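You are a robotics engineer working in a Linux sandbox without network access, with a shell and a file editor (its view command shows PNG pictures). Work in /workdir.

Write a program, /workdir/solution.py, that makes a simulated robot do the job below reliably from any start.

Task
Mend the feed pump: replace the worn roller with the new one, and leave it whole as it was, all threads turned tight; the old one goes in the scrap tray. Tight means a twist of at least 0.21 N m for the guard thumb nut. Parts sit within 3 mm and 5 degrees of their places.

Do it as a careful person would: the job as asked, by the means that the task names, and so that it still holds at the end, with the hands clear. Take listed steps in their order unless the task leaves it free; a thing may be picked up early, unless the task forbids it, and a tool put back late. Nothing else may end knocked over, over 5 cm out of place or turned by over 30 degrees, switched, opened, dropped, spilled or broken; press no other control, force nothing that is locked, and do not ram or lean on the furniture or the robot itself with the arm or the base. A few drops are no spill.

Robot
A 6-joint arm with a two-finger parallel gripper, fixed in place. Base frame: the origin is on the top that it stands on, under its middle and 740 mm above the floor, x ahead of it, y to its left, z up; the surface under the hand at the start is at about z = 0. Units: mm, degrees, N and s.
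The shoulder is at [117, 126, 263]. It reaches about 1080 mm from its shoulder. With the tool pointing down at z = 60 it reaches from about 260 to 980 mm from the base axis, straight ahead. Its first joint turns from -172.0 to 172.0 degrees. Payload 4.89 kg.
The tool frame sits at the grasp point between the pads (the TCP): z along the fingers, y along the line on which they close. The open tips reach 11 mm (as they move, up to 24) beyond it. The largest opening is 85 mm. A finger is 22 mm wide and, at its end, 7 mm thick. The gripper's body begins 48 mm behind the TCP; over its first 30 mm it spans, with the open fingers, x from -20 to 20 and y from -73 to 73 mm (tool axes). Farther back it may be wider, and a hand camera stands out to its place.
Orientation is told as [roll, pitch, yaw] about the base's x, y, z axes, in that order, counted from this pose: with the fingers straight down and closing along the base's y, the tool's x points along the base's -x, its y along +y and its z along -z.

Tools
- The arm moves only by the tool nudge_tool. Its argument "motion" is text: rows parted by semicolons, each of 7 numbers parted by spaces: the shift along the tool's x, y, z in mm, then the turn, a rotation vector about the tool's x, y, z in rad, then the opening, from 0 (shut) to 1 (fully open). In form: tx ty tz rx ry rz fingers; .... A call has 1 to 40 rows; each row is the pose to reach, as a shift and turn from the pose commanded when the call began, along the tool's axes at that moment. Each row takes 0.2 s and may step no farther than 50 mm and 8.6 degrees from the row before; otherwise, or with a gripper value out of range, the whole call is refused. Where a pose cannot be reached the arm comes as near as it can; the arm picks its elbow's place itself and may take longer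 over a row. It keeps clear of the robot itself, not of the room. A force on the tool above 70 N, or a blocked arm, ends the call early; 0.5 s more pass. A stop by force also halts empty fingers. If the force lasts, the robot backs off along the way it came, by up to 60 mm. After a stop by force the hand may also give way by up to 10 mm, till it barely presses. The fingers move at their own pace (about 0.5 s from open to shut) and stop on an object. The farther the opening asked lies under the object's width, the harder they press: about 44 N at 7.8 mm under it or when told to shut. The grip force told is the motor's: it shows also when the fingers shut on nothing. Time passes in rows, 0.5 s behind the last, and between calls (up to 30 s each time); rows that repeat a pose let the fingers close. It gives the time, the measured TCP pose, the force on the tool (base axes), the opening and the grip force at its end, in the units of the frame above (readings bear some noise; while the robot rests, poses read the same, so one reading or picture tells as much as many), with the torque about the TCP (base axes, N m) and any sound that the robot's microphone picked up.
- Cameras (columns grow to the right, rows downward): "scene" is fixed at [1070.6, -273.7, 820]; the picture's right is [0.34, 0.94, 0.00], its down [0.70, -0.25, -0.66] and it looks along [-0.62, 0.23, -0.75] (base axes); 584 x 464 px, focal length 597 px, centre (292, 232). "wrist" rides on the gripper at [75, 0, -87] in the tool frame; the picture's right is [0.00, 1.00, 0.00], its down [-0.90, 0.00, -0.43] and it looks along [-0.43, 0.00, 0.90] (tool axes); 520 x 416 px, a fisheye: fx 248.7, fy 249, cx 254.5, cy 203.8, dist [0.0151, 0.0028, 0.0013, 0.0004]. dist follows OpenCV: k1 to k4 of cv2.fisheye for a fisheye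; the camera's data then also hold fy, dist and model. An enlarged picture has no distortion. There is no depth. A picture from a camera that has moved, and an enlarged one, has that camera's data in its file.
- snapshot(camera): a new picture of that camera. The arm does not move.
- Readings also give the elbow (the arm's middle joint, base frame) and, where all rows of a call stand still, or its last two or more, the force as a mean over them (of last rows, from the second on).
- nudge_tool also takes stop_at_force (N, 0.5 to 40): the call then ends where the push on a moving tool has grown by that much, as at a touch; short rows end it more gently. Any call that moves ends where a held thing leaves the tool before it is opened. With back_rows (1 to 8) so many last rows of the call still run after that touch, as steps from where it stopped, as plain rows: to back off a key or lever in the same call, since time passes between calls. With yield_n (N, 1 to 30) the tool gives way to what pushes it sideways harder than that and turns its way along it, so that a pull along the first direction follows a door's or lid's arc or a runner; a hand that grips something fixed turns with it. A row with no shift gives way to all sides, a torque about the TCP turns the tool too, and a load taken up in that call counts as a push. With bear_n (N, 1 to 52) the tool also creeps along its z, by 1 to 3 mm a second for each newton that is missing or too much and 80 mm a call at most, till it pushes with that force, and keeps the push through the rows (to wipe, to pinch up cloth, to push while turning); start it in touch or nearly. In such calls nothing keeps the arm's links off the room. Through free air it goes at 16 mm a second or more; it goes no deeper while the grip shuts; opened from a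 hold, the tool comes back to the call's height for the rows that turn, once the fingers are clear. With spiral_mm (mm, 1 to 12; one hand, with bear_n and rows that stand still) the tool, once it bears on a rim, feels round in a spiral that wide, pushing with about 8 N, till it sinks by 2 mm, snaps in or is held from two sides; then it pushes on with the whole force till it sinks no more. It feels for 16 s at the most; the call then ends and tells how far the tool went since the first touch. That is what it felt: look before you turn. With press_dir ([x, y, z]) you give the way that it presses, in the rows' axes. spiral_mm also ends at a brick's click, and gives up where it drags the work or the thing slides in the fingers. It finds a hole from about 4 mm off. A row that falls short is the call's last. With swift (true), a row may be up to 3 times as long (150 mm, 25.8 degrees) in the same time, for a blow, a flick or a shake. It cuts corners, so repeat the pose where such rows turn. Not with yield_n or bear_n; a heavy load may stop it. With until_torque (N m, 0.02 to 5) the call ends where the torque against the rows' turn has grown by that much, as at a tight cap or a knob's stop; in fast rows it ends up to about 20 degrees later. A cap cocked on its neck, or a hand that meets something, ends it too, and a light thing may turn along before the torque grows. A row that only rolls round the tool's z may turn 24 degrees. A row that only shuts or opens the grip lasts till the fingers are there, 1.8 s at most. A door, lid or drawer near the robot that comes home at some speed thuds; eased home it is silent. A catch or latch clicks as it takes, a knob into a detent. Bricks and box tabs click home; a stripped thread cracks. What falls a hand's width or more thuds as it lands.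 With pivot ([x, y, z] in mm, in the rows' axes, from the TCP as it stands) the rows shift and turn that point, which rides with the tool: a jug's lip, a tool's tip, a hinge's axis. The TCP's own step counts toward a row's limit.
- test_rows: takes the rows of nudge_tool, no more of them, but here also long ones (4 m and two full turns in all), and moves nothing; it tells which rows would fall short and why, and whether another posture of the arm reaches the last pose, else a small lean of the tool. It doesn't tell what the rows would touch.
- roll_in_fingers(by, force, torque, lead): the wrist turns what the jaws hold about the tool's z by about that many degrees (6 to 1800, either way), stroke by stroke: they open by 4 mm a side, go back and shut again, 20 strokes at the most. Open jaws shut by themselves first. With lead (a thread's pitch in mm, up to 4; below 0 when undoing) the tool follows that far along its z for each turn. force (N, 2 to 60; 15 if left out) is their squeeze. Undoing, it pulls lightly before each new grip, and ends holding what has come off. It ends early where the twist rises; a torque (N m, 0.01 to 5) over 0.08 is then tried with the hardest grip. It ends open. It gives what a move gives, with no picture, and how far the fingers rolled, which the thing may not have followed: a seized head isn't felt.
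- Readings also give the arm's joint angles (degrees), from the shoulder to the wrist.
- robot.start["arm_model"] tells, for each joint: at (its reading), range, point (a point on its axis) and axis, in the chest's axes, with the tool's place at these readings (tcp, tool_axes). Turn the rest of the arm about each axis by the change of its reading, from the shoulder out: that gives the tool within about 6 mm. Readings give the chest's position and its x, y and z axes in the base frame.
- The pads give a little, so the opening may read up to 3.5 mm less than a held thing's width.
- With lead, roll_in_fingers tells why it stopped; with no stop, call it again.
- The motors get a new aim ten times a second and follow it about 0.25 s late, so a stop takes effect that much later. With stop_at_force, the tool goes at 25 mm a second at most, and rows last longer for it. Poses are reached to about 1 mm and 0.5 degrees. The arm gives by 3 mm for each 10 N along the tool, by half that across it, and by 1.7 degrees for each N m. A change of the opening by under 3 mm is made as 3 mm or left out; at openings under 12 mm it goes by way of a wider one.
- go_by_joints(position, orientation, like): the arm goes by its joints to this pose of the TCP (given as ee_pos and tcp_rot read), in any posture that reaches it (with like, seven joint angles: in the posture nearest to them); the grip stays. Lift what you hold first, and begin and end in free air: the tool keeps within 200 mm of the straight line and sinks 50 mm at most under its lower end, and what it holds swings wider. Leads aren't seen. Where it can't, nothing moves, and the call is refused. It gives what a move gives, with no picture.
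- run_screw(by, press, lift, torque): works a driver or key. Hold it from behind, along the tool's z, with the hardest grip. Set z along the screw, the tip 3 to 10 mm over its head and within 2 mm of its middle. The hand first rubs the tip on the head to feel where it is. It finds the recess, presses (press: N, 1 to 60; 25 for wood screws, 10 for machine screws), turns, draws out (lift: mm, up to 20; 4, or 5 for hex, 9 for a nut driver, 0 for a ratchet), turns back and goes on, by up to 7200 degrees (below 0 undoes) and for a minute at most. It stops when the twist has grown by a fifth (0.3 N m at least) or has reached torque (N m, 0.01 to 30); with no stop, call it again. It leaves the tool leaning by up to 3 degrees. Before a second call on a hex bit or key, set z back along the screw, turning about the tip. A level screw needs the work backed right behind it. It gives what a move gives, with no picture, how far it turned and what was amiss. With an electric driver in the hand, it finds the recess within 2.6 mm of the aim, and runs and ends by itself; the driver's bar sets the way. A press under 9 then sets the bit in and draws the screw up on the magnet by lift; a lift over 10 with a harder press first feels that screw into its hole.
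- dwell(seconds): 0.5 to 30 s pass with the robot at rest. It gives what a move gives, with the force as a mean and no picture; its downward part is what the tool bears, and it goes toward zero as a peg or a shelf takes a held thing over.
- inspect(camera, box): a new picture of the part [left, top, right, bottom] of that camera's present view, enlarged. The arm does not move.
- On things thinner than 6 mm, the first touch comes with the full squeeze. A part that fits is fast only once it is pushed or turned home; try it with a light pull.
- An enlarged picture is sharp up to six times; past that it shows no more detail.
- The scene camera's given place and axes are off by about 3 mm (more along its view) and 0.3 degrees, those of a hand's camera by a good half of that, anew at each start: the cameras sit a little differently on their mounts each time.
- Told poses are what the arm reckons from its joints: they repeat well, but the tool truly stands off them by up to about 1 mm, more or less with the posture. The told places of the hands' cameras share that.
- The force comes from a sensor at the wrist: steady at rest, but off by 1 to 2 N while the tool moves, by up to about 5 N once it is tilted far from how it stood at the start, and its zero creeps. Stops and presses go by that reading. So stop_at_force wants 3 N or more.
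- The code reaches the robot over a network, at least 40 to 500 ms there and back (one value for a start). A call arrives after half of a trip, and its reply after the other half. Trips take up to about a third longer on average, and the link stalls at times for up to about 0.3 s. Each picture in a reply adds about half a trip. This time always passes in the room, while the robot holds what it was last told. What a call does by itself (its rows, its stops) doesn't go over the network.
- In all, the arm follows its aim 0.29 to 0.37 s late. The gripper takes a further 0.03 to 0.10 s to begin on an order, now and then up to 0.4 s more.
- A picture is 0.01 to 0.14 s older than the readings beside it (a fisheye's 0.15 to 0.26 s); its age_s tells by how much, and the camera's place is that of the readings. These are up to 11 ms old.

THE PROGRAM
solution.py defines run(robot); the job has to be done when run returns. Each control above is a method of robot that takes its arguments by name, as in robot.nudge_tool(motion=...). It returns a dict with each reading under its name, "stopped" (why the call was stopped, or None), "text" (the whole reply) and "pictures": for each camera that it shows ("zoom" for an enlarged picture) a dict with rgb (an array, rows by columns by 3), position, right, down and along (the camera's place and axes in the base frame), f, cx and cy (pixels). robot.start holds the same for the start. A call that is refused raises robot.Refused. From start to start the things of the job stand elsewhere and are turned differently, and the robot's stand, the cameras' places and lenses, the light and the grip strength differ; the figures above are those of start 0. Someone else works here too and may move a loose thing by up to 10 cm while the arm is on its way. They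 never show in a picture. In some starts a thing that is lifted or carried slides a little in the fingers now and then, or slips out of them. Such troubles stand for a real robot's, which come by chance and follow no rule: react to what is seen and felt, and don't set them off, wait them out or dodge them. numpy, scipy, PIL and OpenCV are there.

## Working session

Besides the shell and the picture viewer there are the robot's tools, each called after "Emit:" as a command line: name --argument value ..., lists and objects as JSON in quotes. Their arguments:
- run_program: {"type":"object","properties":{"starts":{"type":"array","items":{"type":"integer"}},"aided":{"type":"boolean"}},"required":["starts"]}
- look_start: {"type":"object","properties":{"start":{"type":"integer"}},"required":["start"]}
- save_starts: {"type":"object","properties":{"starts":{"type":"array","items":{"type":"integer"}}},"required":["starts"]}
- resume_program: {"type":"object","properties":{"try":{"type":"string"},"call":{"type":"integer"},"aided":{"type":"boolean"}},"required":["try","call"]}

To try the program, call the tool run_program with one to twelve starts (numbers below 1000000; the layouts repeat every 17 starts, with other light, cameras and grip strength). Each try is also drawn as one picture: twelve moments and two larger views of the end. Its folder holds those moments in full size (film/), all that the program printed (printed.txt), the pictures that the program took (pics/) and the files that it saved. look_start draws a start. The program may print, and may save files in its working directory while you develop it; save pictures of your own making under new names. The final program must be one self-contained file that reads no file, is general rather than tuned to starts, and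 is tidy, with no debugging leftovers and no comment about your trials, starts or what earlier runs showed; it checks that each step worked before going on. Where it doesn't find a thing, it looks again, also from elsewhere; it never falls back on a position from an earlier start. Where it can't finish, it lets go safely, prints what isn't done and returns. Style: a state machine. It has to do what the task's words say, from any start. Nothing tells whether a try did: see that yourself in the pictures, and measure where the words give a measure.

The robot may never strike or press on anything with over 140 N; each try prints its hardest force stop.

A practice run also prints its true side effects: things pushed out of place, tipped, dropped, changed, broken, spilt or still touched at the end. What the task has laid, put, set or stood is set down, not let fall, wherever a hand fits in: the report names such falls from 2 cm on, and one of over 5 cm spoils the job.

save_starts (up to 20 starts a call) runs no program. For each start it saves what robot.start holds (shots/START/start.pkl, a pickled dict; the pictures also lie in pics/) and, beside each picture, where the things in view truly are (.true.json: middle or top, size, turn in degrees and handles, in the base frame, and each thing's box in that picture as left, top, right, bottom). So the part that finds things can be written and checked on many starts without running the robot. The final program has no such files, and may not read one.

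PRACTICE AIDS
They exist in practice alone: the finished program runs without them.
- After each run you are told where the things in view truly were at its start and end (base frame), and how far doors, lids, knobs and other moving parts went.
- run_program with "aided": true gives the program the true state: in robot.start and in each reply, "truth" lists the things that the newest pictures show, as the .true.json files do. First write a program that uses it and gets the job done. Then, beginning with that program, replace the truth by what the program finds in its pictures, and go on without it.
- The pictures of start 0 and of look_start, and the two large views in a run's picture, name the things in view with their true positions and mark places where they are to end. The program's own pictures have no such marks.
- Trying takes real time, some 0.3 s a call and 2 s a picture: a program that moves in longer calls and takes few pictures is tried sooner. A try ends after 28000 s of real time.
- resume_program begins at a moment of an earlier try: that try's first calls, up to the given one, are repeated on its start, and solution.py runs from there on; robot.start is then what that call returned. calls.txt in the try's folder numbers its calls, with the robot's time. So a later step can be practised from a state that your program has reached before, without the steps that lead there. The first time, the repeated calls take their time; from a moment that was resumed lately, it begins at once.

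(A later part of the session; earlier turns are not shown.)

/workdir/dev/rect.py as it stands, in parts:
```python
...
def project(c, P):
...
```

View /tmp/m.png

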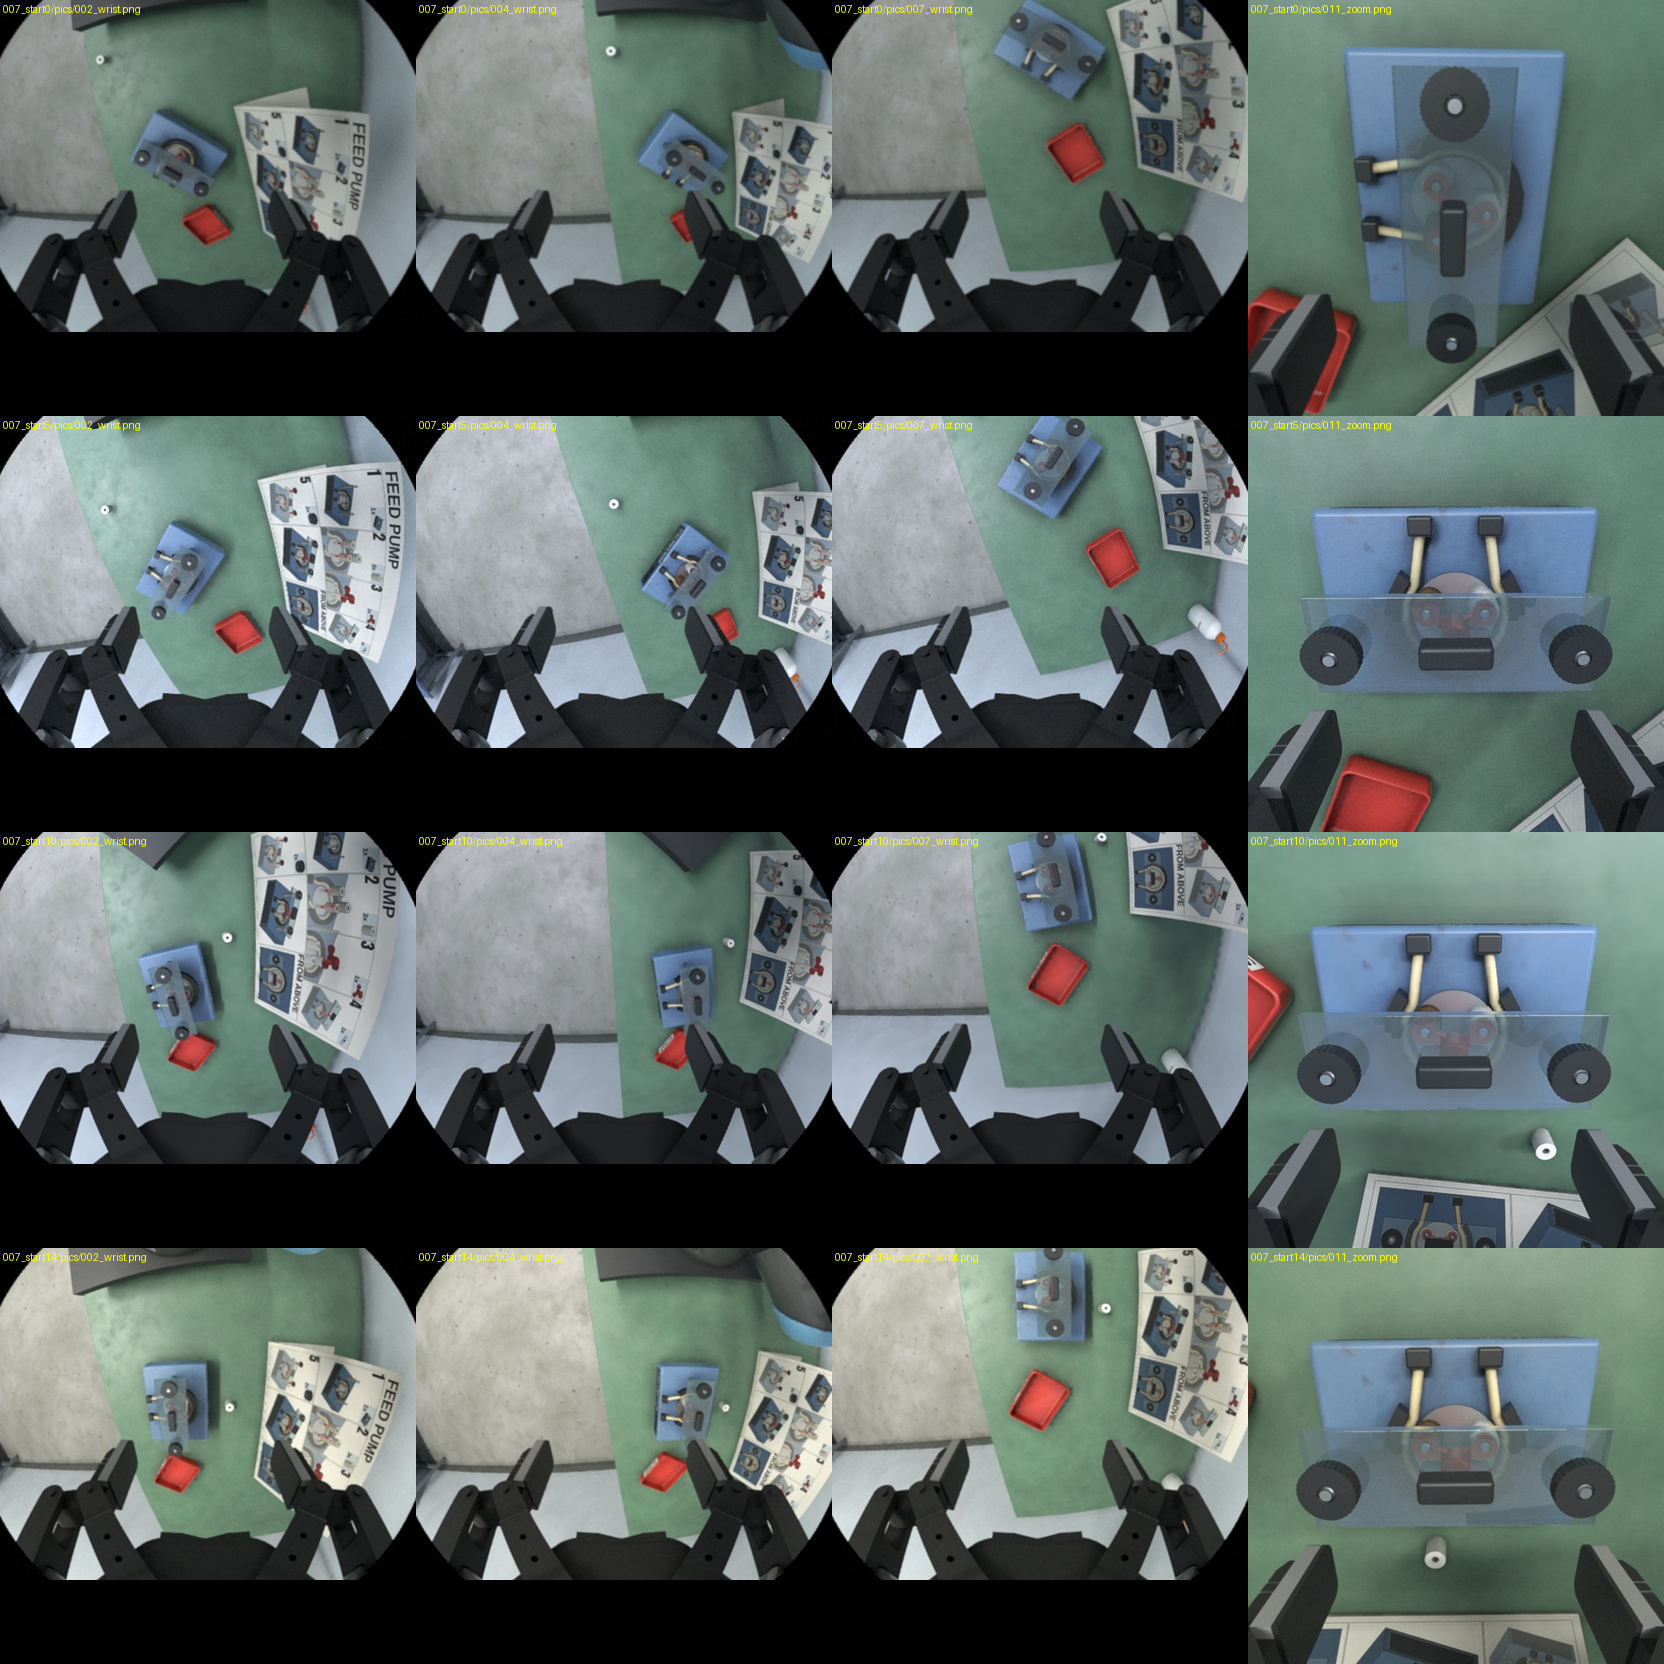

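```bash
cd /workdir; cat > dev/io_.py <<'EOF'
import json, glob, pickle, numpy as np, cv2
def load(path):
    d = json.load(open(path[:-4] + '.json'))
    d['rgb'] = cv2.imread(path)[..., ::-1].copy()
    return d
def start(i):
    return pickle.load(open(f'/workdir/shots/{i}/start.pkl', 'rb'))
def truth(i):
    return json.load(open(f'/workdir/shots/{i}/pics/000_scene.true.json'))['things'] + json.load(open(f'/workdir/shots/{i}/pics/000_wrist.true.json'))['things']
def grid(ims, cols, path='/tmp/m.png', scale=1):
    ims = [cv2.cvtColor(i, cv2.COLOR_GRAY2RGB) if i.ndim == 2 else i for i in ims]
    if scale != 1: ims = [cv2.resize(i, None, fx=scale, fy=scale, interpolation=cv2.INTER_AREA if scale < 1 else cv2.INTER_LINEAR) for i in ims]
    h = max(i.shape[0] for i in ims); w = max(i.shape[1] for i in ims)
    W = np.zeros((h * ((len(ims) + cols - 1) // cols), w * cols, 3), np.uint8)
    for k, i in enumerate(ims):
        W[h*(k//cols):h*(k//cols)+i.shape[0], w*(k%cols):w*(k%cols)+i.shape[1]] = i
    cv2.imwrite(path, W[..., ::-1])
EOF
cat > /tmp/t.py <<'EOF'
import sys; sys.path.insert(0,'dev')
from io_ import *
from rect import project
from scipy.spatial.transform import Rotation as Rot
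ims=[]
for i in range(17):
    s=start(i);T=truth(i)
    d=[t for t in T if t['name']=='feed pump drive'][0]
    R=Rot.from_euler('z',d['yaw'],degrees=True).as_matrix();c=np.array(d['centre']);c[2]=0
    for cam in('scene','wrist'):
        p=s['pictures'][cam]
        L=np.log(cv2.GaussianBlur(p['rgb'].astype('f4'),(0,0),1.2)+8)
        g=L[...,1]-(L[...,0]+L[...,2])/2; b=L[...,2]-L[...,0]
        m=g>0.13
        uv=project(p,c+R@[-65,-50,55]).astype(int)
        ok=0<=uv[0]<g.shape[1] and 0<=uv[1]<g.shape[0]
        n=(~m)&(L.mean(2)>4.4)&(np.abs(b)<0.4)
        print(i,cam,'mat g',np.percentile(g[m],[5,50,95]).round(2),'b',np.percentile(b[m],[5,50,95]).round(2),'neutral g',np.percentile(g[n],[5,50,95]).round(2),'b',np.median(b[n]).round(2),'deck',(g[uv[1],uv[0]].round(2),b[uv[1],uv[0]].round(2)) if ok else '')
EOF
python3 /tmp/t.py | sed 's/np.float32//g'
```

```text
0 scene mat g [0.17 0.2  0.22] b [0.1  0.12 0.17] neutral g [0.01 0.02 0.05] b 0.01 deck ((0.02), (0.48))
0 wrist mat g [0.14 0.2  0.22] b [0.09 0.11 0.14] neutral g [0.01 0.03 0.1 ] b 0.01 deck ((0.01), (0.37))
1 scene mat g [0.17 0.2  0.22] b [0.   0.03 0.07] neutral g [-0.    0.01  0.03] b -0.08 deck ((0.0), (0.4))
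1 wrist mat g [0.16 0.19 0.2 ] b [0.01 0.03 0.05] neutral g [-0.01  0.    0.02] b -0.07 deck ((-0.01), (0.4))
2 scene mat g [0.16 0.19 0.21] b [0.08 0.11 0.15] neutral g [-0.01  0.01  0.03] b -0.01 deck ((-0.0), (0.45))
2 wrist mat g [0.14 0.19 0.21] b [0.09 0.12 0.14] neutral g [0.   0.02 0.1 ] b 0.07 deck ((0.05), (0.36))
3 scene mat g [0.18 0.21 0.23] b [0.08 0.1  0.12] neutral g [0.01 0.01 0.04] b 0.1 deck ((0.01), (0.45))
3 wrist mat g [0.16 0.2  0.22] b [0.04 0.06 0.09] neutral g [0.   0.01 0.03] b -0.05 deck ((0.01), (0.41))
4 scene mat g [0.18 0.21 0.22] b [0.05 0.07 0.09] neutral g [0.01 0.02 0.05] b -0.04 deck ((0.02), (0.43))
4 wrist mat g [0.17 0.21 0.23] b [0.07 0.1  0.12] neutral g [0.01 0.02 0.04] b -0.01 deck ((0.01), (0.44))
5 scene mat g [0.17 0.19 0.21] b [0.19 0.21 0.23] neutral g [-0.    0.01  0.04] b 0.1 deck ((0.0), (0.57))
5 wrist mat g [0.14 0.18 0.2 ] b [0.15 0.18 0.19] neutral g [-0.01  0.    0.1 ] b 0.07 deck ((-0.01), (0.5))
6 scene mat g [0.16 0.19 0.21] b [-0.1  -0.08 -0.04] neutral g [-0.01  0.    0.04] b -0.17 deck ((-0.0), (0.29))
6 wrist mat g [0.14 0.2  0.21] b [-0.01  0.02  0.03] neutral g [0.   0.02 0.11] b 0.01 deck ((0.0), (0.31))
7 scene mat g [0.18 0.21 0.23] b [0.09 0.11 0.16] neutral g [0.01 0.02 0.04] b 0.0 deck ((0.02), (0.49))
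7 wrist mat g [0.13 0.17 0.2 ] b [-0.03 -0.    0.04] neutral g [-0.    0.01  0.12] b 0.0 deck ((0.03), (0.23))
8 scene mat g [0.19 0.21 0.23] b [0.13 0.15 0.18] neutral g [0.02 0.03 0.05] b 0.02 deck ((0.02), (0.49))
8 wrist mat g [0.16 0.2  0.22] b [0.15 0.17 0.2 ] neutral g [0.01 0.02 0.03] b 0.05 deck ((0.01), (0.51))
9 scene mat g [0.14 0.18 0.2 ] b [-0.05 -0.03  0.01] neutral g [-0.01  0.    0.03] b -0.12 deck ((-0.01), (0.29))
9 wrist mat g [0.14 0.19 0.22] b [-0.04  0.    0.04] neutral g [0.01 0.02 0.1 ] b 0.0 deck ((0.04), (0.21))
10 scene mat g [0.15 0.19 0.2 ] b [0.16 0.19 0.22] neutral g [-0.01 -0.    0.03] b 0.08 deck ((-0.0), (0.53))
10 wrist mat g [0.15 0.18 0.2 ] b [0.14 0.16 0.18] neutral g [-0.01  0.    0.03] b 0.05 deck ((-0.0), (0.5))
11 scene mat g [0.18 0.2  0.21] b [-0.02 -0.    0.02] neutral g [0.   0.01 0.04] b -0.02 deck ((-0.0), (0.33))
11 wrist mat g [0.14 0.19 0.21] b [0.04 0.06 0.09] neutral g [-0.    0.01  0.07] b -0.04 deck ((-0.01), (0.39))
12 scene mat g [0.17 0.2  0.21] b [0.19 0.21 0.23] neutral g [-0.    0.01  0.03] b 0.19 deck ((0.0), (0.57))
12 wrist mat g [0.14 0.17 0.18] b [0.12 0.14 0.16] neutral g [-0.02 -0.01  0.11] b 0.04 deck ((-0.02), (0.45))
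13 scene mat g [0.18 0.2  0.22] b [0.08 0.11 0.13] neutral g [0.   0.01 0.03] b 0.1 deck ((-0.0), (0.48))
13 wrist mat g [0.17 0.21 0.22] b [0.12 0.14 0.16] neutral g [0.   0.02 0.03] b 0.03 deck ((-0.01), (0.53))
14 scene mat g [0.16 0.19 0.21] b [-0.21 -0.19 -0.16] neutral g [-0.01  0.    0.04] b -0.29 deck ((-0.01), (0.17))
14 wrist mat g [0.14 0.21 0.23] b [0.   0.03 0.05] neutral g [0.02 0.03 0.11] b -0.06 deck ((0.01), (0.22))
15 scene mat g [0.18 0.21 0.22] b [0.03 0.05 0.06] neutral g [0.   0.01 0.03] b 0.03 deck ((0.01), (0.41))
15 wrist mat g [0.14 0.19 0.21] b [0.03 0.05 0.07] neutral g [-0.    0.01  0.11] b 0.0 deck ((-0.0), (0.0))
16 scene mat g [0.16 0.19 0.21] b [0.04 0.07 0.12] neutral g [0.   0.01 0.04] b -0.04 deck ((0.0), (0.42))
16 wrist mat g [0.14 0.2  0.22] b [0.1  0.13 0.16] neutral g [0.01 0.02 0.06] b 0.06 deck 
```

```bash
cd /workdir; cat > dev/ortho.py <<'EOF'
import sys; sys.path.insert(0,'/workdir/dev')
from io_ import *
from rect import project
from scipy.spatial.transform import Rotation as Rot
def ortho(p,c,yaw,z,x0,x1,y0,y1,res,gs=10):
    R=Rot.from_euler('z',yaw,degrees=True).as_matrix()
    xs=np.arange(x0,x1,res);ys=np.arange(y1,y0,-res)
    X,Y=np.meshgrid(xs,ys);P=np.stack([X,Y,0*X+z],-1)@R.T+[c[0],c[1],0]
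    uv=project(p,P).astype('f4')
    im=cv2.remap(p['rgb'],uv[...,0],uv[...,1],cv2.INTER_CUBIC)
    for x in range(int(np.ceil(x0/gs))*gs,int(x1),gs):
        for y in range(int(np.ceil(y0/gs))*gs,int(y1),gs):
            u,v=int(round((x-x0)/res)),int(round((y1-y)/res))
            cv2.drawMarker(im,(u,v),(255,255,0) if (x%50==0 or y%50==0) else (0,255,255),cv2.MARKER_CROSS,5,1)
    cv2.putText(im,f'z={z}',(3,15),0,.5,(255,255,0),1)
    return im
EOF
cat > /tmp/t.py <<'EOF'
import sys; sys.path.insert(0,'dev')
from ortho import *
p=load('runs/005_start2/pics/067_zoom.png')
ims=[ortho(p,(569.3,-152.6),50,z,-75,100,-80,80,0.2) for z in (55,72)]
a=load('runs/003_start2/pics/015_zoom.png');b=load('runs/003_start2/pics/018_zoom.png')
def vert(p,c,yaw,y,x0,x1,z0,z1,res,gs=10):
    R=Rot.from_euler('z',yaw,degrees=True).as_matrix()
    xs=np.arange(x0,x1,res);zs=np.arange(z1,z0,-res)
    X,Z=np.meshgrid(xs,zs);P=np.stack([X,0*X+y,Z],-1)@R.T+[c[0],c[1],0]
    uv=project(p,P).astype('f4')
    im=cv2.remap(p['rgb'],uv[...,0],uv[...,1],cv2.INTER_CUBIC)
    for x in range(int(np.ceil(x0/gs))*gs,int(x1),gs):
        for z in range(int(np.ceil(z0/gs))*gs,int(z1),gs):
            cv2.drawMarker(im,(int(round((x-x0)/res)),int(round((z1-z)/res))),(255,255,0) if (x%50==0 or z%50==0) else (0,255,255),cv2.MARKER_CROSS,5,1)
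    return im
ims+=[vert(a,(569.6,-152.8),50,0,-85,90,45,150,0.2),vert(b,(569.6,-152.8),50,0,-85,90,45,150,0.2)]
grid(ims,2)
EOF
python3 /tmp/t.py
```

```text
(no output)
```

View /tmp/m.png

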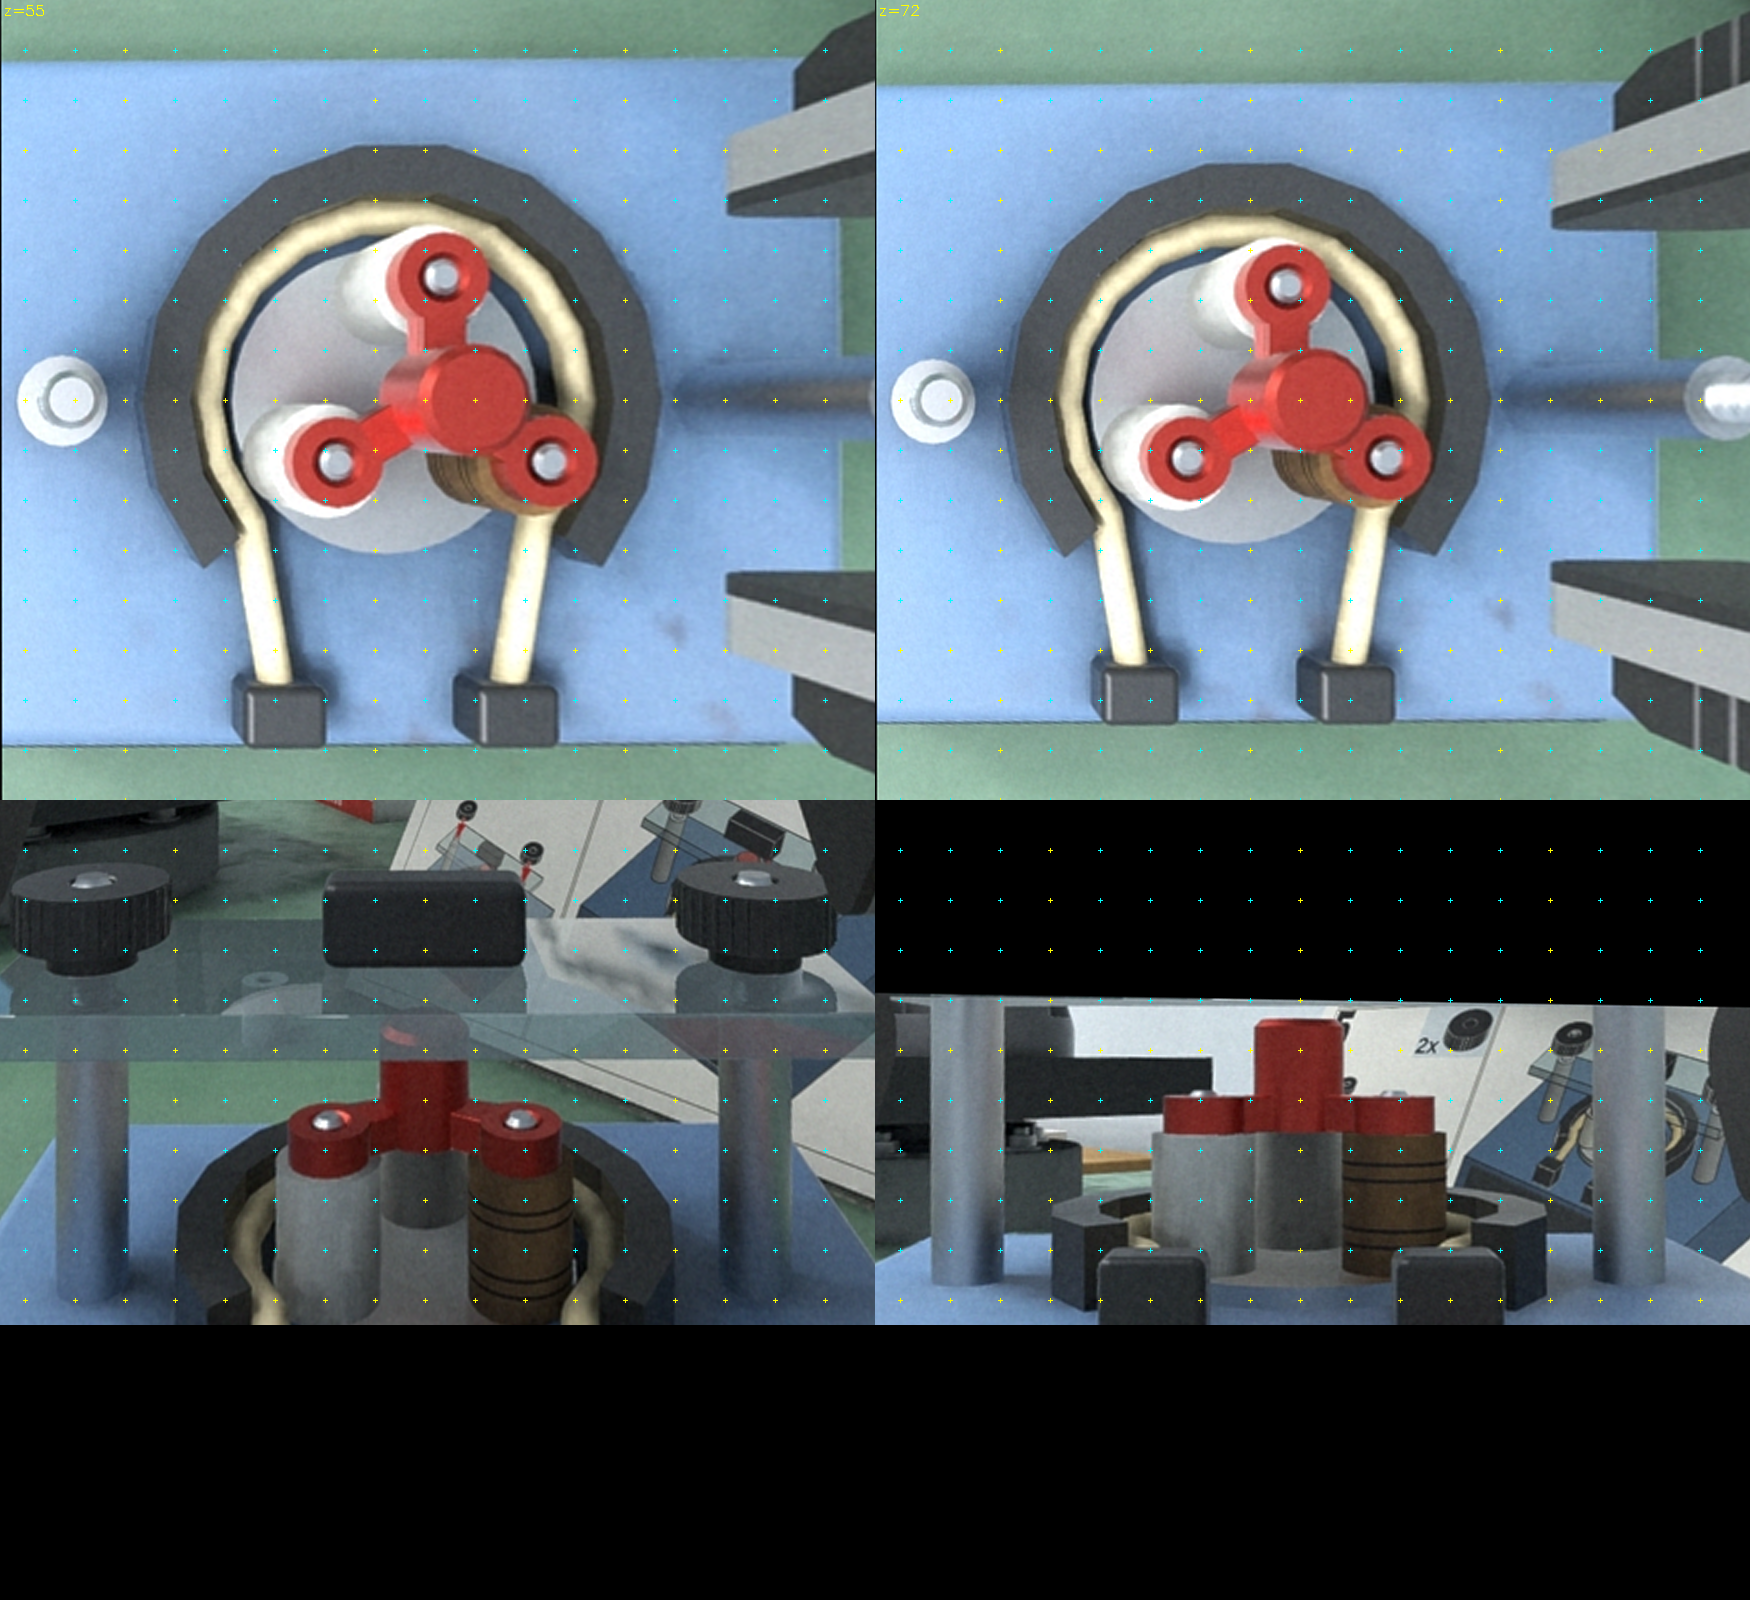

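```bash
mkdir -p /workdir/src; cd /workdir; cat > src/a_head.py <<'EOF'
"""Mend the feed pump: swap the worn roller for the new one and close the pump again.

Parts are found by fitting their outlines to the pictures. Lengths are in mm and
angles in degrees; a pose is a 4 x 4 matrix in the base frame.
"""
import math

import cv2
import numpy as np
from scipy import ndimage
from scipy.spatial import ConvexHull
from scipy.spatial.transform import Rotation


class Trouble(Exception):
    """A step did not work out."""


# ---------------------------------------------------------------- poses

DOWN = np.diag([-1.0, 1.0, -1.0])
UP = np.array([0.0, 0.0, 1.0])


def turn(axis, degrees):
    return Rotation.from_euler(axis, degrees, degrees=True).as_matrix()


def pose(position=(0, 0, 0), rotation=np.eye(3)):
    m = np.eye(4)
    m[:3, :3] = rotation
    m[:3, 3] = position
    return m


def flat(x, y, z=0.0, yaw=0.0):
    """The pose of an upright thing."""
    return pose((x, y, z), turn("z", yaw))


def pointing_down(position, yaw):
    """The pose of the tool with its fingers straight down."""
    return pose(position, turn("z", yaw) @ DOWN)


def shifted(m, shift):
    return pose(m[:3, 3] + shift, m[:3, :3])


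def at_height(m, z):
    return shifted(m, (z - m[2, 3]) * UP)


def apply(m, points):
    return np.asarray(points, float) @ m[:3, :3].T + m[:3, 3]


def yaw_of(m):
    return math.degrees(math.atan2(-m[0, 1], m[1, 1]))


def tilt_of(m):
    return math.degrees(math.acos(np.clip(m[2, 2], -1, 1)))


def bearing(vector):
    return math.degrees(math.atan2(vector[1], vector[0]))


def wrap(degrees, period=360.0):
    return (degrees + period / 2) % period - period / 2


def apart(a, b):
    """The distance between two poses as seen from above."""
    return float(np.linalg.norm(a[:2, 3] - b[:2, 3]))


def tool_pose(reading):
    return pose(reading["ee_pos"], turn("xyz", reading["tcp_rot"]) @ DOWN)


EOF
cat > src/b_shapes.py <<'EOF'
# ---------------------------------------------------------------- shapes

# How brightness, greenness and blueness change on leaving a solid's outline (0: either way).
DARK, BLUE, RED, WHITE, BROWN, ANY = (1, 1, 1), (0, 1, -1), (0, 1, 1), (-1, 1, 1), (0, 1, 1.0), (0, 0, 0)


class Solid:
    """A convex piece of a thing. Pieces of one group have no edge between them."""

    def __init__(self, points, group, shade=None, opaque=True):
        hull = ConvexHull(points)
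        self.points = np.asarray(points, float)[hull.vertices]
        self.planes = np.unique(hull.equations.round(5), axis=0)
        self.group, self.shade, self.opaque = group, shade, opaque

    def blocks(self, eye, points):
        """Tell which lines of sight, from the eye to these points, pass through the solid."""
        start = self.planes[:, :3] @ eye + self.planes[:, 3]
        rate = (points - eye) @ self.planes[:, :3].T
        crossing = -start / np.where(np.abs(rate) < 1e-9, 1e-9, rate)
        enter = np.where(rate < 0, crossing, 0).max(axis=1)
        leave = np.where(rate >= 0, crossing, 1).min(axis=1)
        return enter < np.minimum(leave, 0.997)


def cylinder(radius, bottom, top, at=(0, 0), chamfer=0.0):
    angles = np.linspace(0, 2 * np.pi, 36, endpoint=False)
    rings = [(radius, bottom), (radius, top - chamfer), (radius - chamfer, top)]
    return np.array([(at[0] + r * np.cos(a), at[1] + r * np.sin(a), z) for r, z in rings for a in angles])


def block(length, width, bottom, top, at=(0, 0), rounding=0.0):
    half = np.array([length, width, top - bottom]) / 2
    ball = [np.array([math.cos(a) * math.cos(b), math.sin(a) * math.cos(b), math.sin(b)])
            for a in np.linspace(0, np.pi / 2, 4) for b in np.linspace(0, np.pi / 2, 4)]
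    corner = half - rounding + rounding * np.array(ball)
    signs = [(x, y, z) for x in (-1, 1) for y in (-1, 1) for z in (-1, 1)]
    return np.vstack([corner * s for s in signs]) + (at[0], at[1], (top + bottom) / 2)


def polar(radius, degrees):
    return radius * math.cos(math.radians(degrees)), radius * math.sin(math.radians(degrees))


def placed(solids, m, seen=True):
    """The same solids at a pose; unless seen, they only hide what lies behind them."""
    return [Solid(apply(m, s.points), s.group, s.shade if seen else None, s.opaque) for s in solids]


PIN_ANGLES = (90, 210, 330)
PINS = [polar(21, a) for a in PIN_ANGLES]
STUDS = [(-66.0, 0.0), (66.0, 0.0)]
DECK_Z, ROLLER_Z, SPIDER_Z, PIN_TOP, GUARD_Z, NUT_Z, STUD_TOP = 56.0, 60.0, 86.0, 94.0, 112.0, 120.0, 137.0

DRIVE = (
    [Solid(block(190, 140, 4, DECK_Z, rounding=4), "body", BLUE)]
    + [Solid(block(16, 14, DECK_Z - 2, 70, (x, -57), 2), "clamp", DARK) for x in (-21, 21)]
    + [Solid([(*polar(r, a + b), z) for r in (38.5, 48.5) for b in (0, 20) for z in (DECK_Z, 72)], "track", DARK)
       for a in range(-40, 220, 20)]
    + [Solid(cylinder(39.5, DECK_Z, 70)[[3 <= k % 36 <= 23 or k % 36 < 3 or k % 36 >= 32 for k in range(108)]], "track", None, False)]
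    + [Solid(cylinder(7, DECK_Z, GUARD_Z, s), "post", ANY) for s in STUDS]
    + [Solid(cylinder(4, GUARD_Z, STUD_TOP, s, 1), "post", ANY) for s in STUDS]
)
NUT = [Solid(cylinder(15, 4, 16), "nut", DARK), Solid(cylinder(9, 0, 4), "nut", DARK)]
GUARD = [Solid(block(40, 14, 6, 25, rounding=2.5), "handle", DARK),
         Solid(block(164, 58, 0, 8), "plate", ANY, opaque=False)]
SPIDER = (
    [Solid(cylinder(9, 0, 22, chamfer=1), "spider", RED)]
    + [Solid(cylinder(8, 0, 7, p), "spider", RED) for p in PINS]
    + [Solid(block(12, 8, 0, 6, (9, 0)) @ turn("z", a).T, "spider", RED) for a in PIN_ANGLES]
)
NEW_ROLLER = [Solid(cylinder(10, 0, 26), "roller", WHITE)]
WORN_ROLLER = [Solid(cylinder(10, 0, 26), "worn", BROWN)]
TRAY = [Solid(np.vstack([block(110, 80, 0, 30) + (*polar(10, a), 0) for a in range(0, 360, 15)]), "tray", RED)]

FULL_OPENING = 85.0


def tip_reach(opening):
    """How far the finger tips stand beyond the TCP."""
    return math.sqrt(56.8 ** 2 - (opening / 2 - 5.4) ** 2) - 32.3


def hand_pieces(opening):
    """The corners of the hand's convex pieces, in the tool frame."""
    inner, tip = opening / 2, tip_reach(opening)
    pieces = [block(44, 80, -100, -46)]
    for side in (-1, 1):
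        pad = block(22, 7.5, tip - 38, tip, (0, inner + 3.75))
        back = np.vstack([block(15, 8, tip - 38, tip - 1, (0, inner + 4)),
                          block(15, 16, tip - 38, tip - 16, (0, inner + 8))])
        knuckle = np.vstack([block(38, 22, tip - 52, tip - 36, (0, inner + 12)),
                             block(38, 26, -85, -70, (0, 17))])
        link = np.vstack([block(30, 26, tip - 50, tip - 34, (0, inner + 20)),
                          block(30, 30, -75, -45, (0, inner / 2 + 44))])
        pieces += [p * (1, side, 1) for p in (pad, back, knuckle, link)]
    return pieces


EOF
cat > src/c_view.py <<'EOF'
# ---------------------------------------------------------------- pictures

class View:
    """A picture with its camera. The mount is the hand camera's error: shift and turn in its own axes."""

    def __init__(self, picture, reading, on_hand, mount):
        self.rgb = np.asarray(picture["rgb"], np.float32)
        self.height, self.width = self.rgb.shape[:2]
        self.told_axes = np.array([picture["right"], picture["down"], picture["along"]], float)
        self.told_eye = np.array(picture["position"], float)
        self.focal = np.array([picture["f"], picture.get("fy", picture["f"])], float)
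        self.centre = np.array([picture["cx"], picture["cy"]], float) - 0.5
        self.fisheye = picture["dist"] if picture.get("model") == "fisheye" else None
        self.tool = tool_pose(reading)
        self.on_hand = on_hand
        self.remount(mount if on_hand else np.zeros(6))
        red, green, blue = cv2.split(cv2.GaussianBlur(self.rgb, (0, 0), 0.8))
        self.channels = cv2.merge([(red + green + blue) / 3, 3 * green - 1.5 * (red + blue), 1.5 * (blue - red)])
        self.clear = self._clear_part(reading["gripper_width"])

    def remount(self, mount):
        self.eye = self.told_eye + self.told_axes.T @ mount[:3]
        self.axes = Rotation.from_rotvec(mount[3:]).as_matrix().T @ self.told_axes

    def _clear_part(self, opening):
        """The pixels that show the room, not the hand or the lens's rim."""
        clear = np.ones((self.height, self.width), np.uint8)
        if self.on_hand:
            for piece in hand_pieces(opening):
                clear[self.cover([apply(self.tool, piece)])] = 0
            margin = int(1.0 + self.focal[0] / 130)
            clear = cv2.erode(clear, np.ones((2 * margin + 1, 2 * margin + 1), np.uint8))
        if self.fisheye is not None:
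            rows, columns = np.indices(clear.shape)
            clear[np.hypot(columns - self.centre[0], rows - self.centre[1]) > 1.05 * self.focal[0]] = 0
        return clear.astype(bool)

    def project(self, points):
        local = (np.asarray(points, float) - self.eye) @ self.axes.T
        if self.fisheye is None:
            scale = 1 / np.maximum(local[..., 2], 1.0)
        else:
            radius = np.maximum(np.hypot(local[..., 0], local[..., 1]), 1e-9)
            angle = np.arctan2(radius, local[..., 2])
            scale = angle * np.polyval([*self.fisheye[::-1], 1], np.minimum(angle, 1.5) ** 2) / radius
        return self.centre + self.focal * local[..., :2] * scale[..., None]

    def pixels_per_mm(self, point):
        return self.focal[0] / np.linalg.norm(point - self.eye)

    def read(self, image, pixels, outside=0):
        """The image's values at these pixels."""
        pixels = np.rint(pixels).astype(int)
        u, v = pixels[..., 0], pixels[..., 1]
        values = image[np.clip(v, 0, self.height - 1), np.clip(u, 0, self.width - 1)]
        values[(u < 0) | (u >= self.width) | (v < 0) | (v >= self.height)] = outside
        return values

    def cover(self, pieces):
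        """The pixels that convex pieces cover."""
        mask = np.zeros((self.height, self.width), np.uint8)
        for points in pieces:
            if self.fisheye is not None and len(points) <= 300:
                corners = points[ConvexHull(points).simplices]
                points = np.vstack([points, corners.mean(axis=1)])
            pixels = np.clip(self.project(points), -4000, 4000)
            cv2.fillConvexPoly(mask, cv2.convexHull(np.rint(pixels * 8).astype(np.int32)), 1, shift=3)
        return mask.astype(bool)


# ---------------------------------------------------------------- fitting outlines

class Outline:
    """Points along the visible outline of a thing in a view, with their outward normals."""

    def __init__(self, view, solids, m, spacing=3.0):
        self.view = view
        hulls = []
        for solid in solids:
            points = apply(m, solid.points)
            pixels = view.project(points)
            order = cv2.convexHull(pixels.astype(np.float32), returnPoints=False).ravel()
            hulls.append((points[order], pixels[order]))
        points, normals, owners = [], [], []
        for k, (corners, pixels) in enumerate(hulls):
            if solids[k].shade is None:
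                continue
            corners, pixels = np.vstack([corners, corners[:1]]), np.vstack([pixels, pixels[:1]])
            way = np.concatenate([[0], np.cumsum(np.linalg.norm(np.diff(pixels, axis=0), axis=1))])
            marks = np.arange(spacing / 2, way[-1], max(spacing, way[-1] / 200))
            side = np.searchsorted(way, marks) - 1
            share = ((marks - way[side]) / (way[side + 1] - way[side]))[:, None]
            along = corners[side + 1] - corners[side]
            on_edge = corners[side] + share * along
            tangent = view.project(on_edge + 0.01 * along) - view.project(on_edge)
            points.append(on_edge)
            normals.append(tangent[:, ::-1] * (1, -1) / np.linalg.norm(tangent, axis=1, keepdims=True))
            owners.append(np.full(len(marks), k))
        points, normals, owners = np.vstack(points), np.vstack(normals), np.concatenate(owners)
        pixels = view.project(points)
        keep = np.ones(len(points), bool)
        groups = np.array([s.group for s in solids])
        back = np.linalg.inv(m)
        eye, local = apply(back, view.eye), apply(back, points)
        for k, solid in enumerate(solids):
            low, high = hulls[k][1].min(axis=0) - 2, hulls[k][1].max(axis=0) + 2
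            near = keep & (owners != k) & (pixels > low).all(axis=1) & (pixels < high).all(axis=1)
            kin = near & (groups[owners] == solid.group)
            if kin.any():
                keep[kin] = ~within(hulls[k][1], pixels[kin] + 1.5 * normals[kin])
            if solid.opaque and (near & ~kin).any():
                keep[near & ~kin] = ~solid.blocks(eye, local[near & ~kin])
        self.total = int(keep.sum())
        keep &= view.read(view.clear, pixels - 2 * normals) & view.read(view.clear, pixels + 2 * normals)
        self.points, self.pixels, self.normals = points[keep], pixels[keep], normals[keep]
        self.groups = groups[owners[keep]]
        self.shades = np.array([solids[k].shade for k in owners[keep]], np.float32).reshape(-1, 3)

    def slopes(self):
        """How each point moves in the picture as it moves in the room (n x 2 x 3)."""
        return np.stack([self.view.project(self.points + 0.01 * e) - self.pixels for e in np.eye(3)], axis=2) * 100

    def contrast(self, change, brightness):
        """The strength of the changes (n x m x 3) that go the way expected at each point."""
        shades = self.shades[:, None, :]
        change = np.where(shades == 0, np.abs(change), np.maximum(change * shades, 0))
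        return np.linalg.norm(change, axis=2) / (brightness + 25)

    def nearest_edges(self, reach):
        """For each point: how far along its normal the best edge lies, and how strong it is."""
        steps = np.arange(-reach - 1.5, reach + 1.6, 0.5)
        tangents = self.normals[:, ::-1] * (1, -1)
        profile = 0
        for aside in (-1, 0, 1):
            at = (self.pixels + aside * tangents)[:, None, :] + steps[None, :, None] * self.normals[:, None, :]
            profile = profile + cv2.remap(self.view.channels, at.astype(np.float32), None, cv2.INTER_LINEAR,
                                          borderMode=cv2.BORDER_REPLICATE) / 3
        strength = self.contrast((profile[:, 4:] - profile[:, :-4]) / 2, profile[:, :, 0].mean(axis=1)[:, None])
        steps, middle = steps[3:-3], strength[:, 1:-1]
        peaks = (middle >= strength[:, :-2]) & (middle > strength[:, 2:])
        best = np.argmax(peaks * np.sqrt(middle) * np.exp(-0.5 * (steps / (0.7 * reach)) ** 2), axis=1)
        rows = np.arange(len(best))
        before, top, after = strength[rows, best], strength[rows, best + 1], strength[rows, best + 2]
        offset = steps[best] + 0.25 * (before - after) / np.minimum(before - 2 * top + after, -1e-9)
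        found = peaks[rows, best]
        return np.where(found, offset, 0), top * found


def within(polygon, pixels):
    sides = np.roll(polygon, -1, axis=0) - polygon
    to_point = pixels[:, None, :] - polygon
    return (sides[:, 0] * to_point[..., 1] - sides[:, 1] * to_point[..., 0] >= 0).all(axis=1)


def search(view, solids, m, reach, yaws=(0,)):
    """Slide and turn a thing on its level till its outline lies best on the picture's edges."""
    scale = view.pixels_per_mm(m[:3, 3])
    step = max(1.0 / scale, reach / 14)
    soft = cv2.GaussianBlur(view.channels, (0, 0), max(0.6 * step * scale, 0.5))
    along_u, along_v = (cv2.Sobel(soft, cv2.CV_32F, *d, scale=step * scale / 8) for d in ((1, 0), (0, 1)))
    level = cv2.GaussianBlur(soft[..., 0], (0, 0), 4)
    ticks = np.arange(-round(reach / step), round(reach / step) + 1) * step
    shifts = np.array([(x, y) for x in ticks for y in ticks])
    best = (-1.0, m)
    for yaw in yaws:
        trial = pose(m[:3, 3], turn("z", yaw) @ m[:3, :3])
        line = Outline(view, solids, trial, spacing=max(2.0, 2 * step * scale))
        if len(line.points) < 8:
            continue
        at = line.pixels[:, None, :] + np.einsum("nij,mj->nmi", line.slopes()[:, :, :2], shifts)
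        change = (view.read(along_u, at) * line.normals[:, None, :1]
                  + view.read(along_v, at) * line.normals[:, None, 1:])
        strength = line.contrast(change, view.read(level, at)) * view.read(view.clear, at)
        score = np.tanh(strength / 0.15).mean(axis=0)
        k = int(score.argmax())
        if score[k] > best[0]:
            best = (float(score[k]), shifted(trial, (*shifts[k], 0)))
    return best[1]


# How far a fit may be expected to move a pose: x, y, z in mm, then turns about them in degrees.
LEVEL = (5, 5, 0, 0, 0, 5)
ROUND = (5, 5, 0, 0, 0, 0)
MOUNT_PLAY = (2, 2, 2, 0.25, 0.25, 0.25)


class Fit:
    """A thing's pose, refined till its outline lies on the edges in all views.

    The match is the share of the outline that lies on an edge. With a mount given,
    the hand camera's error is fitted as well.
    """

    def __init__(self, views, solids, m, play=LEVEL, mount=None, reaches=(4, 3, 2, 2)):
        units = np.tile([1, 1, 1] + [math.pi / 180] * 3, 2)
        spread = np.concatenate([play, MOUNT_PLAY if mount is not None else np.zeros(6)]) * units
        moved = np.concatenate([np.zeros(6), mount if mount is not None else np.zeros(6)])
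        self.match, self.seen, self.by_group = 0.0, 0.0, {}
        for reach in reaches:
            lines = [Outline(view, solids, m) for view in views]
            total = sum(line.total for line in lines)
            lines = [line for line in lines if len(line.points)]
            if sum(len(line.points) for line in lines) < 8:
                self.match = 0.0
                break
            offset, strength = map(np.concatenate, zip(*(line.nearest_edges(reach) for line in lines)))
            jacobian = np.vstack([self._jacobian(line, m) for line in lines]) * spread
            prior = np.divide(moved, spread, out=np.zeros(12), where=spread > 0)
            trust, step = np.clip(strength / 0.06 - 0.2, 0, 1), np.zeros(12)
            for width in (reach, reach / 2, reach / 3, reach / 3):
                weight = 0.5 * trust / (1 + ((offset - jacobian @ step) / width) ** 2) ** 2
                step = np.linalg.solve(jacobian.T * weight @ jacobian + np.eye(12),
                                       jacobian.T @ (weight * offset) - prior)
            self.misfit = offset - jacobian @ step
            step = step * spread
            moved += step
            m = pose(m[:3, 3] + step[:3], Rotation.from_rotvec(step[3:6]).as_matrix() @ m[:3, :3])
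            if mount is not None:
                for view in views:
                    view.remount(moved[6:])
            good = (np.abs(self.misfit) < 1.2) & (strength > 0.025)
            groups = np.concatenate([line.groups for line in lines])
            self.match, self.seen = float(good.mean()), len(good) / total
            self.by_group = {g: float(good[groups == g].mean()) for g in set(groups)}
        self.pose, self.mount = m, moved[6:]

    @staticmethod
    def _jacobian(line, m):
        pull = np.einsum("ni,nij->nj", line.normals, line.slopes())
        view = line.view
        return np.hstack([pull, np.cross(line.points - m[:3, 3], pull), -pull @ view.axes.T,
                          -np.cross(line.points - view.eye, pull) @ view.axes.T])


EOF
cat > dev/build.sh <<'EOF'
#!/bin/bash
cd /workdir; cat src/[a-z]_*.py > dev/lib.py
EOF
chmod +x dev/build.sh; dev/build.sh
cat >> dev/io_.py <<'EOF'
import lib as L
from scipy.spatial.transform import Rotation as Rot
def reading_of(p, opening):
    """tool pose from the wrist camera's told pose"""
    A = np.array([p['right'], p['down'], p['along']]).T
    s, c = 0.4305, 0.9026
    B = np.array([[0, 1, 0], [-c, 0, -s], [-s, 0, c]]).T
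    R = A @ B.T
    t = np.array(p['position']) - R @ [75, 0, -87]
    return {'ee_pos': t, 'tcp_rot': Rot.from_matrix(R @ L.DOWN).as_euler('xyz', degrees=True), 'gripper_width': opening}
def view(path, opening=85, mount=np.zeros(6)):
    p = load(path)
    hand = p['position'][2] < 600
    return L.View(p, reading_of(p, opening), hand, mount)
def draw(v, solids, m, scale=1, reach=3):
    im = v.rgb.astype(np.uint8).copy()
    im[~v.clear] = im[~v.clear] * 0.7 + np.array([50, 0, 50])
    im = cv2.resize(im, None, fx=scale, fy=scale, interpolation=cv2.INTER_CUBIC)
    if solids is None: return im
    o = L.Outline(v, solids, m)
    if len(o.points):
        off, st = o.nearest_edges(reach)
        for p, d, s in zip(o.pixels, off, st):
            col = (0, 255, 0) if abs(d) < 0.7 and s > 0.025 else (255, 255, 0) if abs(d) < 1.2 and s > .025 else (255, 0, 0)
            q = np.rint((p + .5) * scale - .5).astype(int)
            cv2.circle(im, tuple(q.tolist()), 1 if scale > 1 else 0, col, -1)
    return im
EOF
cat > /tmp/t.py <<'EOF'
import sys,time; sys.path.insert(0,'dev')
from io_ import *
from lib import *
ASM=DRIVE+placed(GUARD,flat(0,0,GUARD_Z))+sum([placed(NUT,flat(*s,NUT_Z)) for s in STUDS],[])
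ims=[]
for i in (0,1,3,5,6,10,12,14):
    d=[t for t in truth(i) if t['name']=='feed pump drive'][0]
    m=flat(*d['centre'][:2],0,d['yaw'])
    vs=[view(f) for f in sorted(glob.glob(f'runs/007_start{i}/pics/*zoom.png'))]
    t=time.time()
    print(i,[ (search(v,ASM,m,6,(-1,0,1))-m)[:2,3].round(1) for v in vs],time.time()-t)
    f=Fit(vs,ASM,m,mount=np.zeros(6),reaches=(8,6,4,3,2,2))
    print('   ',(f.pose-m)[:3,3].round(2),round(yaw_of(f.pose)-d['yaw'],2),f.mount[:3].round(2),np.degrees(f.mount[3:]).round(2),round(f.match,2),{k:round(v,2) for k,v in sorted(f.by_group.items())},time.time()-t)
    if i in(1,): ims+=[draw(v,ASM,f.pose,1.7) for v in vs]
ims.append(draw(view('runs/005_start2/pics/052_wrist.png',14),None,None,1.7))
grid(ims,2)
EOF
python3 /tmp/t.py | sed 's/np.str_//g'
```

```text
0 [array([ 0. , -2.2]), array([-1.4, -2.2]), array([-0.7, -0.7])] 0.70485520362854
    [-0.61 -1.48  0.  ] -0.66 [ 0.8   0.93 -0.27] [ 0.13 -0.08 -0.06] 0.76 {('body'): 0.94, ('clamp'): 0.17, ('handle'): 0.73, ('nut'): 0.84, ('plate'): 0.97, ('post'): 0.5, ('track'): 0.58} 0.8916945457458496
1 [array([-2.2, -2.2]), array([-2.2,  0.7]), array([0. , 0.7])] 0.6535959243774414
    [-0.97 -0.59  0.  ] 0.07 [-0.26  1.6   0.93] [ 0.06 -0.2  -0.09] 0.74 {('body'): 0.94, ('clamp'): 0.18, ('handle'): 0.71, ('nut'): 0.88, ('plate'): 0.9, ('post'): 0.46, ('track'): 0.57} 0.8386044502258301
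3 [array([ 1.4, -1.4]), array([ 0.7, -0.7]), array([0.7, 0. ])] 0.6588129997253418
    [ 0.32 -0.29  0.  ] 0.22 [ 0.66  1.33 -4.52] [ 0.   -0.04 -0.03] 0.74 {('body'): 0.87, ('clamp'): 0.16, ('handle'): 0.73, ('nut'): 0.92, ('plate'): 0.91, ('post'): 0.52, ('track'): 0.56} 0.8405780792236328
5 [array([ 0. , -0.7]), array([ 1.4, -0.7]), array([ 1.4, -1.4])] 0.6589822769165039
    [ 1.   -0.92  0.  ] 0.33 [-0.59  0.49 -2.12] [-0.05  0.03  0.03] 0.76 {('body'): 0.95, ('clamp'): 0.28, ('handle'): 0.72, ('nut'): 0.87, ('plate'): 0.94, ('post'): 0.57, ('track'): 0.54} 0.8423879146575928
6 [array([0. , 0.7]), array([1.4, 0.7]), array([-0.7,  0. ])] 0.6589689254760742
    [-0.12  1.06  0.  ] -0.09 [-0.29 -0.14 -4.69] [-0.06 -0.07 -0.03] 0.72 {('body'): 0.86, ('clamp'): 0.11, ('handle'): 0.69, ('nut'): 0.83, ('plate'): 0.94, ('post'): 0.48, ('track'): 0.55} 0.8408007621765137
10 [array([0., 0.]), array([ 0.7, -0.7]), array([ 0. , -1.4])] 0.6399588584899902
    [ 0.04 -0.83  0.  ] 0.25 [-0.48 -0.63 -1.3 ] [-0.13 -0.02  0.  ] 0.71 {('body'): 0.86, ('clamp'): 0.2, ('handle'): 0.72, ('nut'): 0.83, ('plate'): 0.94, ('post'): 0.45, ('track'): 0.49} 0.8154633045196533
12 [array([-2.2,  0.7]), array([-1.4,  2.9]), array([0.7, 1.4])] 0.636455774307251
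    [-1.03  1.13  0.  ] -0.41 [-0.61  1.13  1.39] [ 0.09 -0.17 -0.06] 0.75 {('body'): 0.97, ('clamp'): 0.27, ('handle'): 0.77, ('nut'): 0.85, ('plate'): 0.89, ('post'): 0.56, ('track'): 0.5} 0.8124380111694336
14 [array([0.7, 0. ]), array([0. , 0.7]), array([1.4, 0.7])] 0.6373655796051025
    [0.98 0.46 0.  ] 0.42 [-0.33  0.16  1.75] [-0.04  0.06  0.04] 0.72 {('body'): 0.9, ('clamp'): 0.12, ('handle'): 0.7, ('nut'): 0.82, ('plate'): 0.95, ('post'): 0.48, ('track'): 0.51} 0.8195064067840576
```

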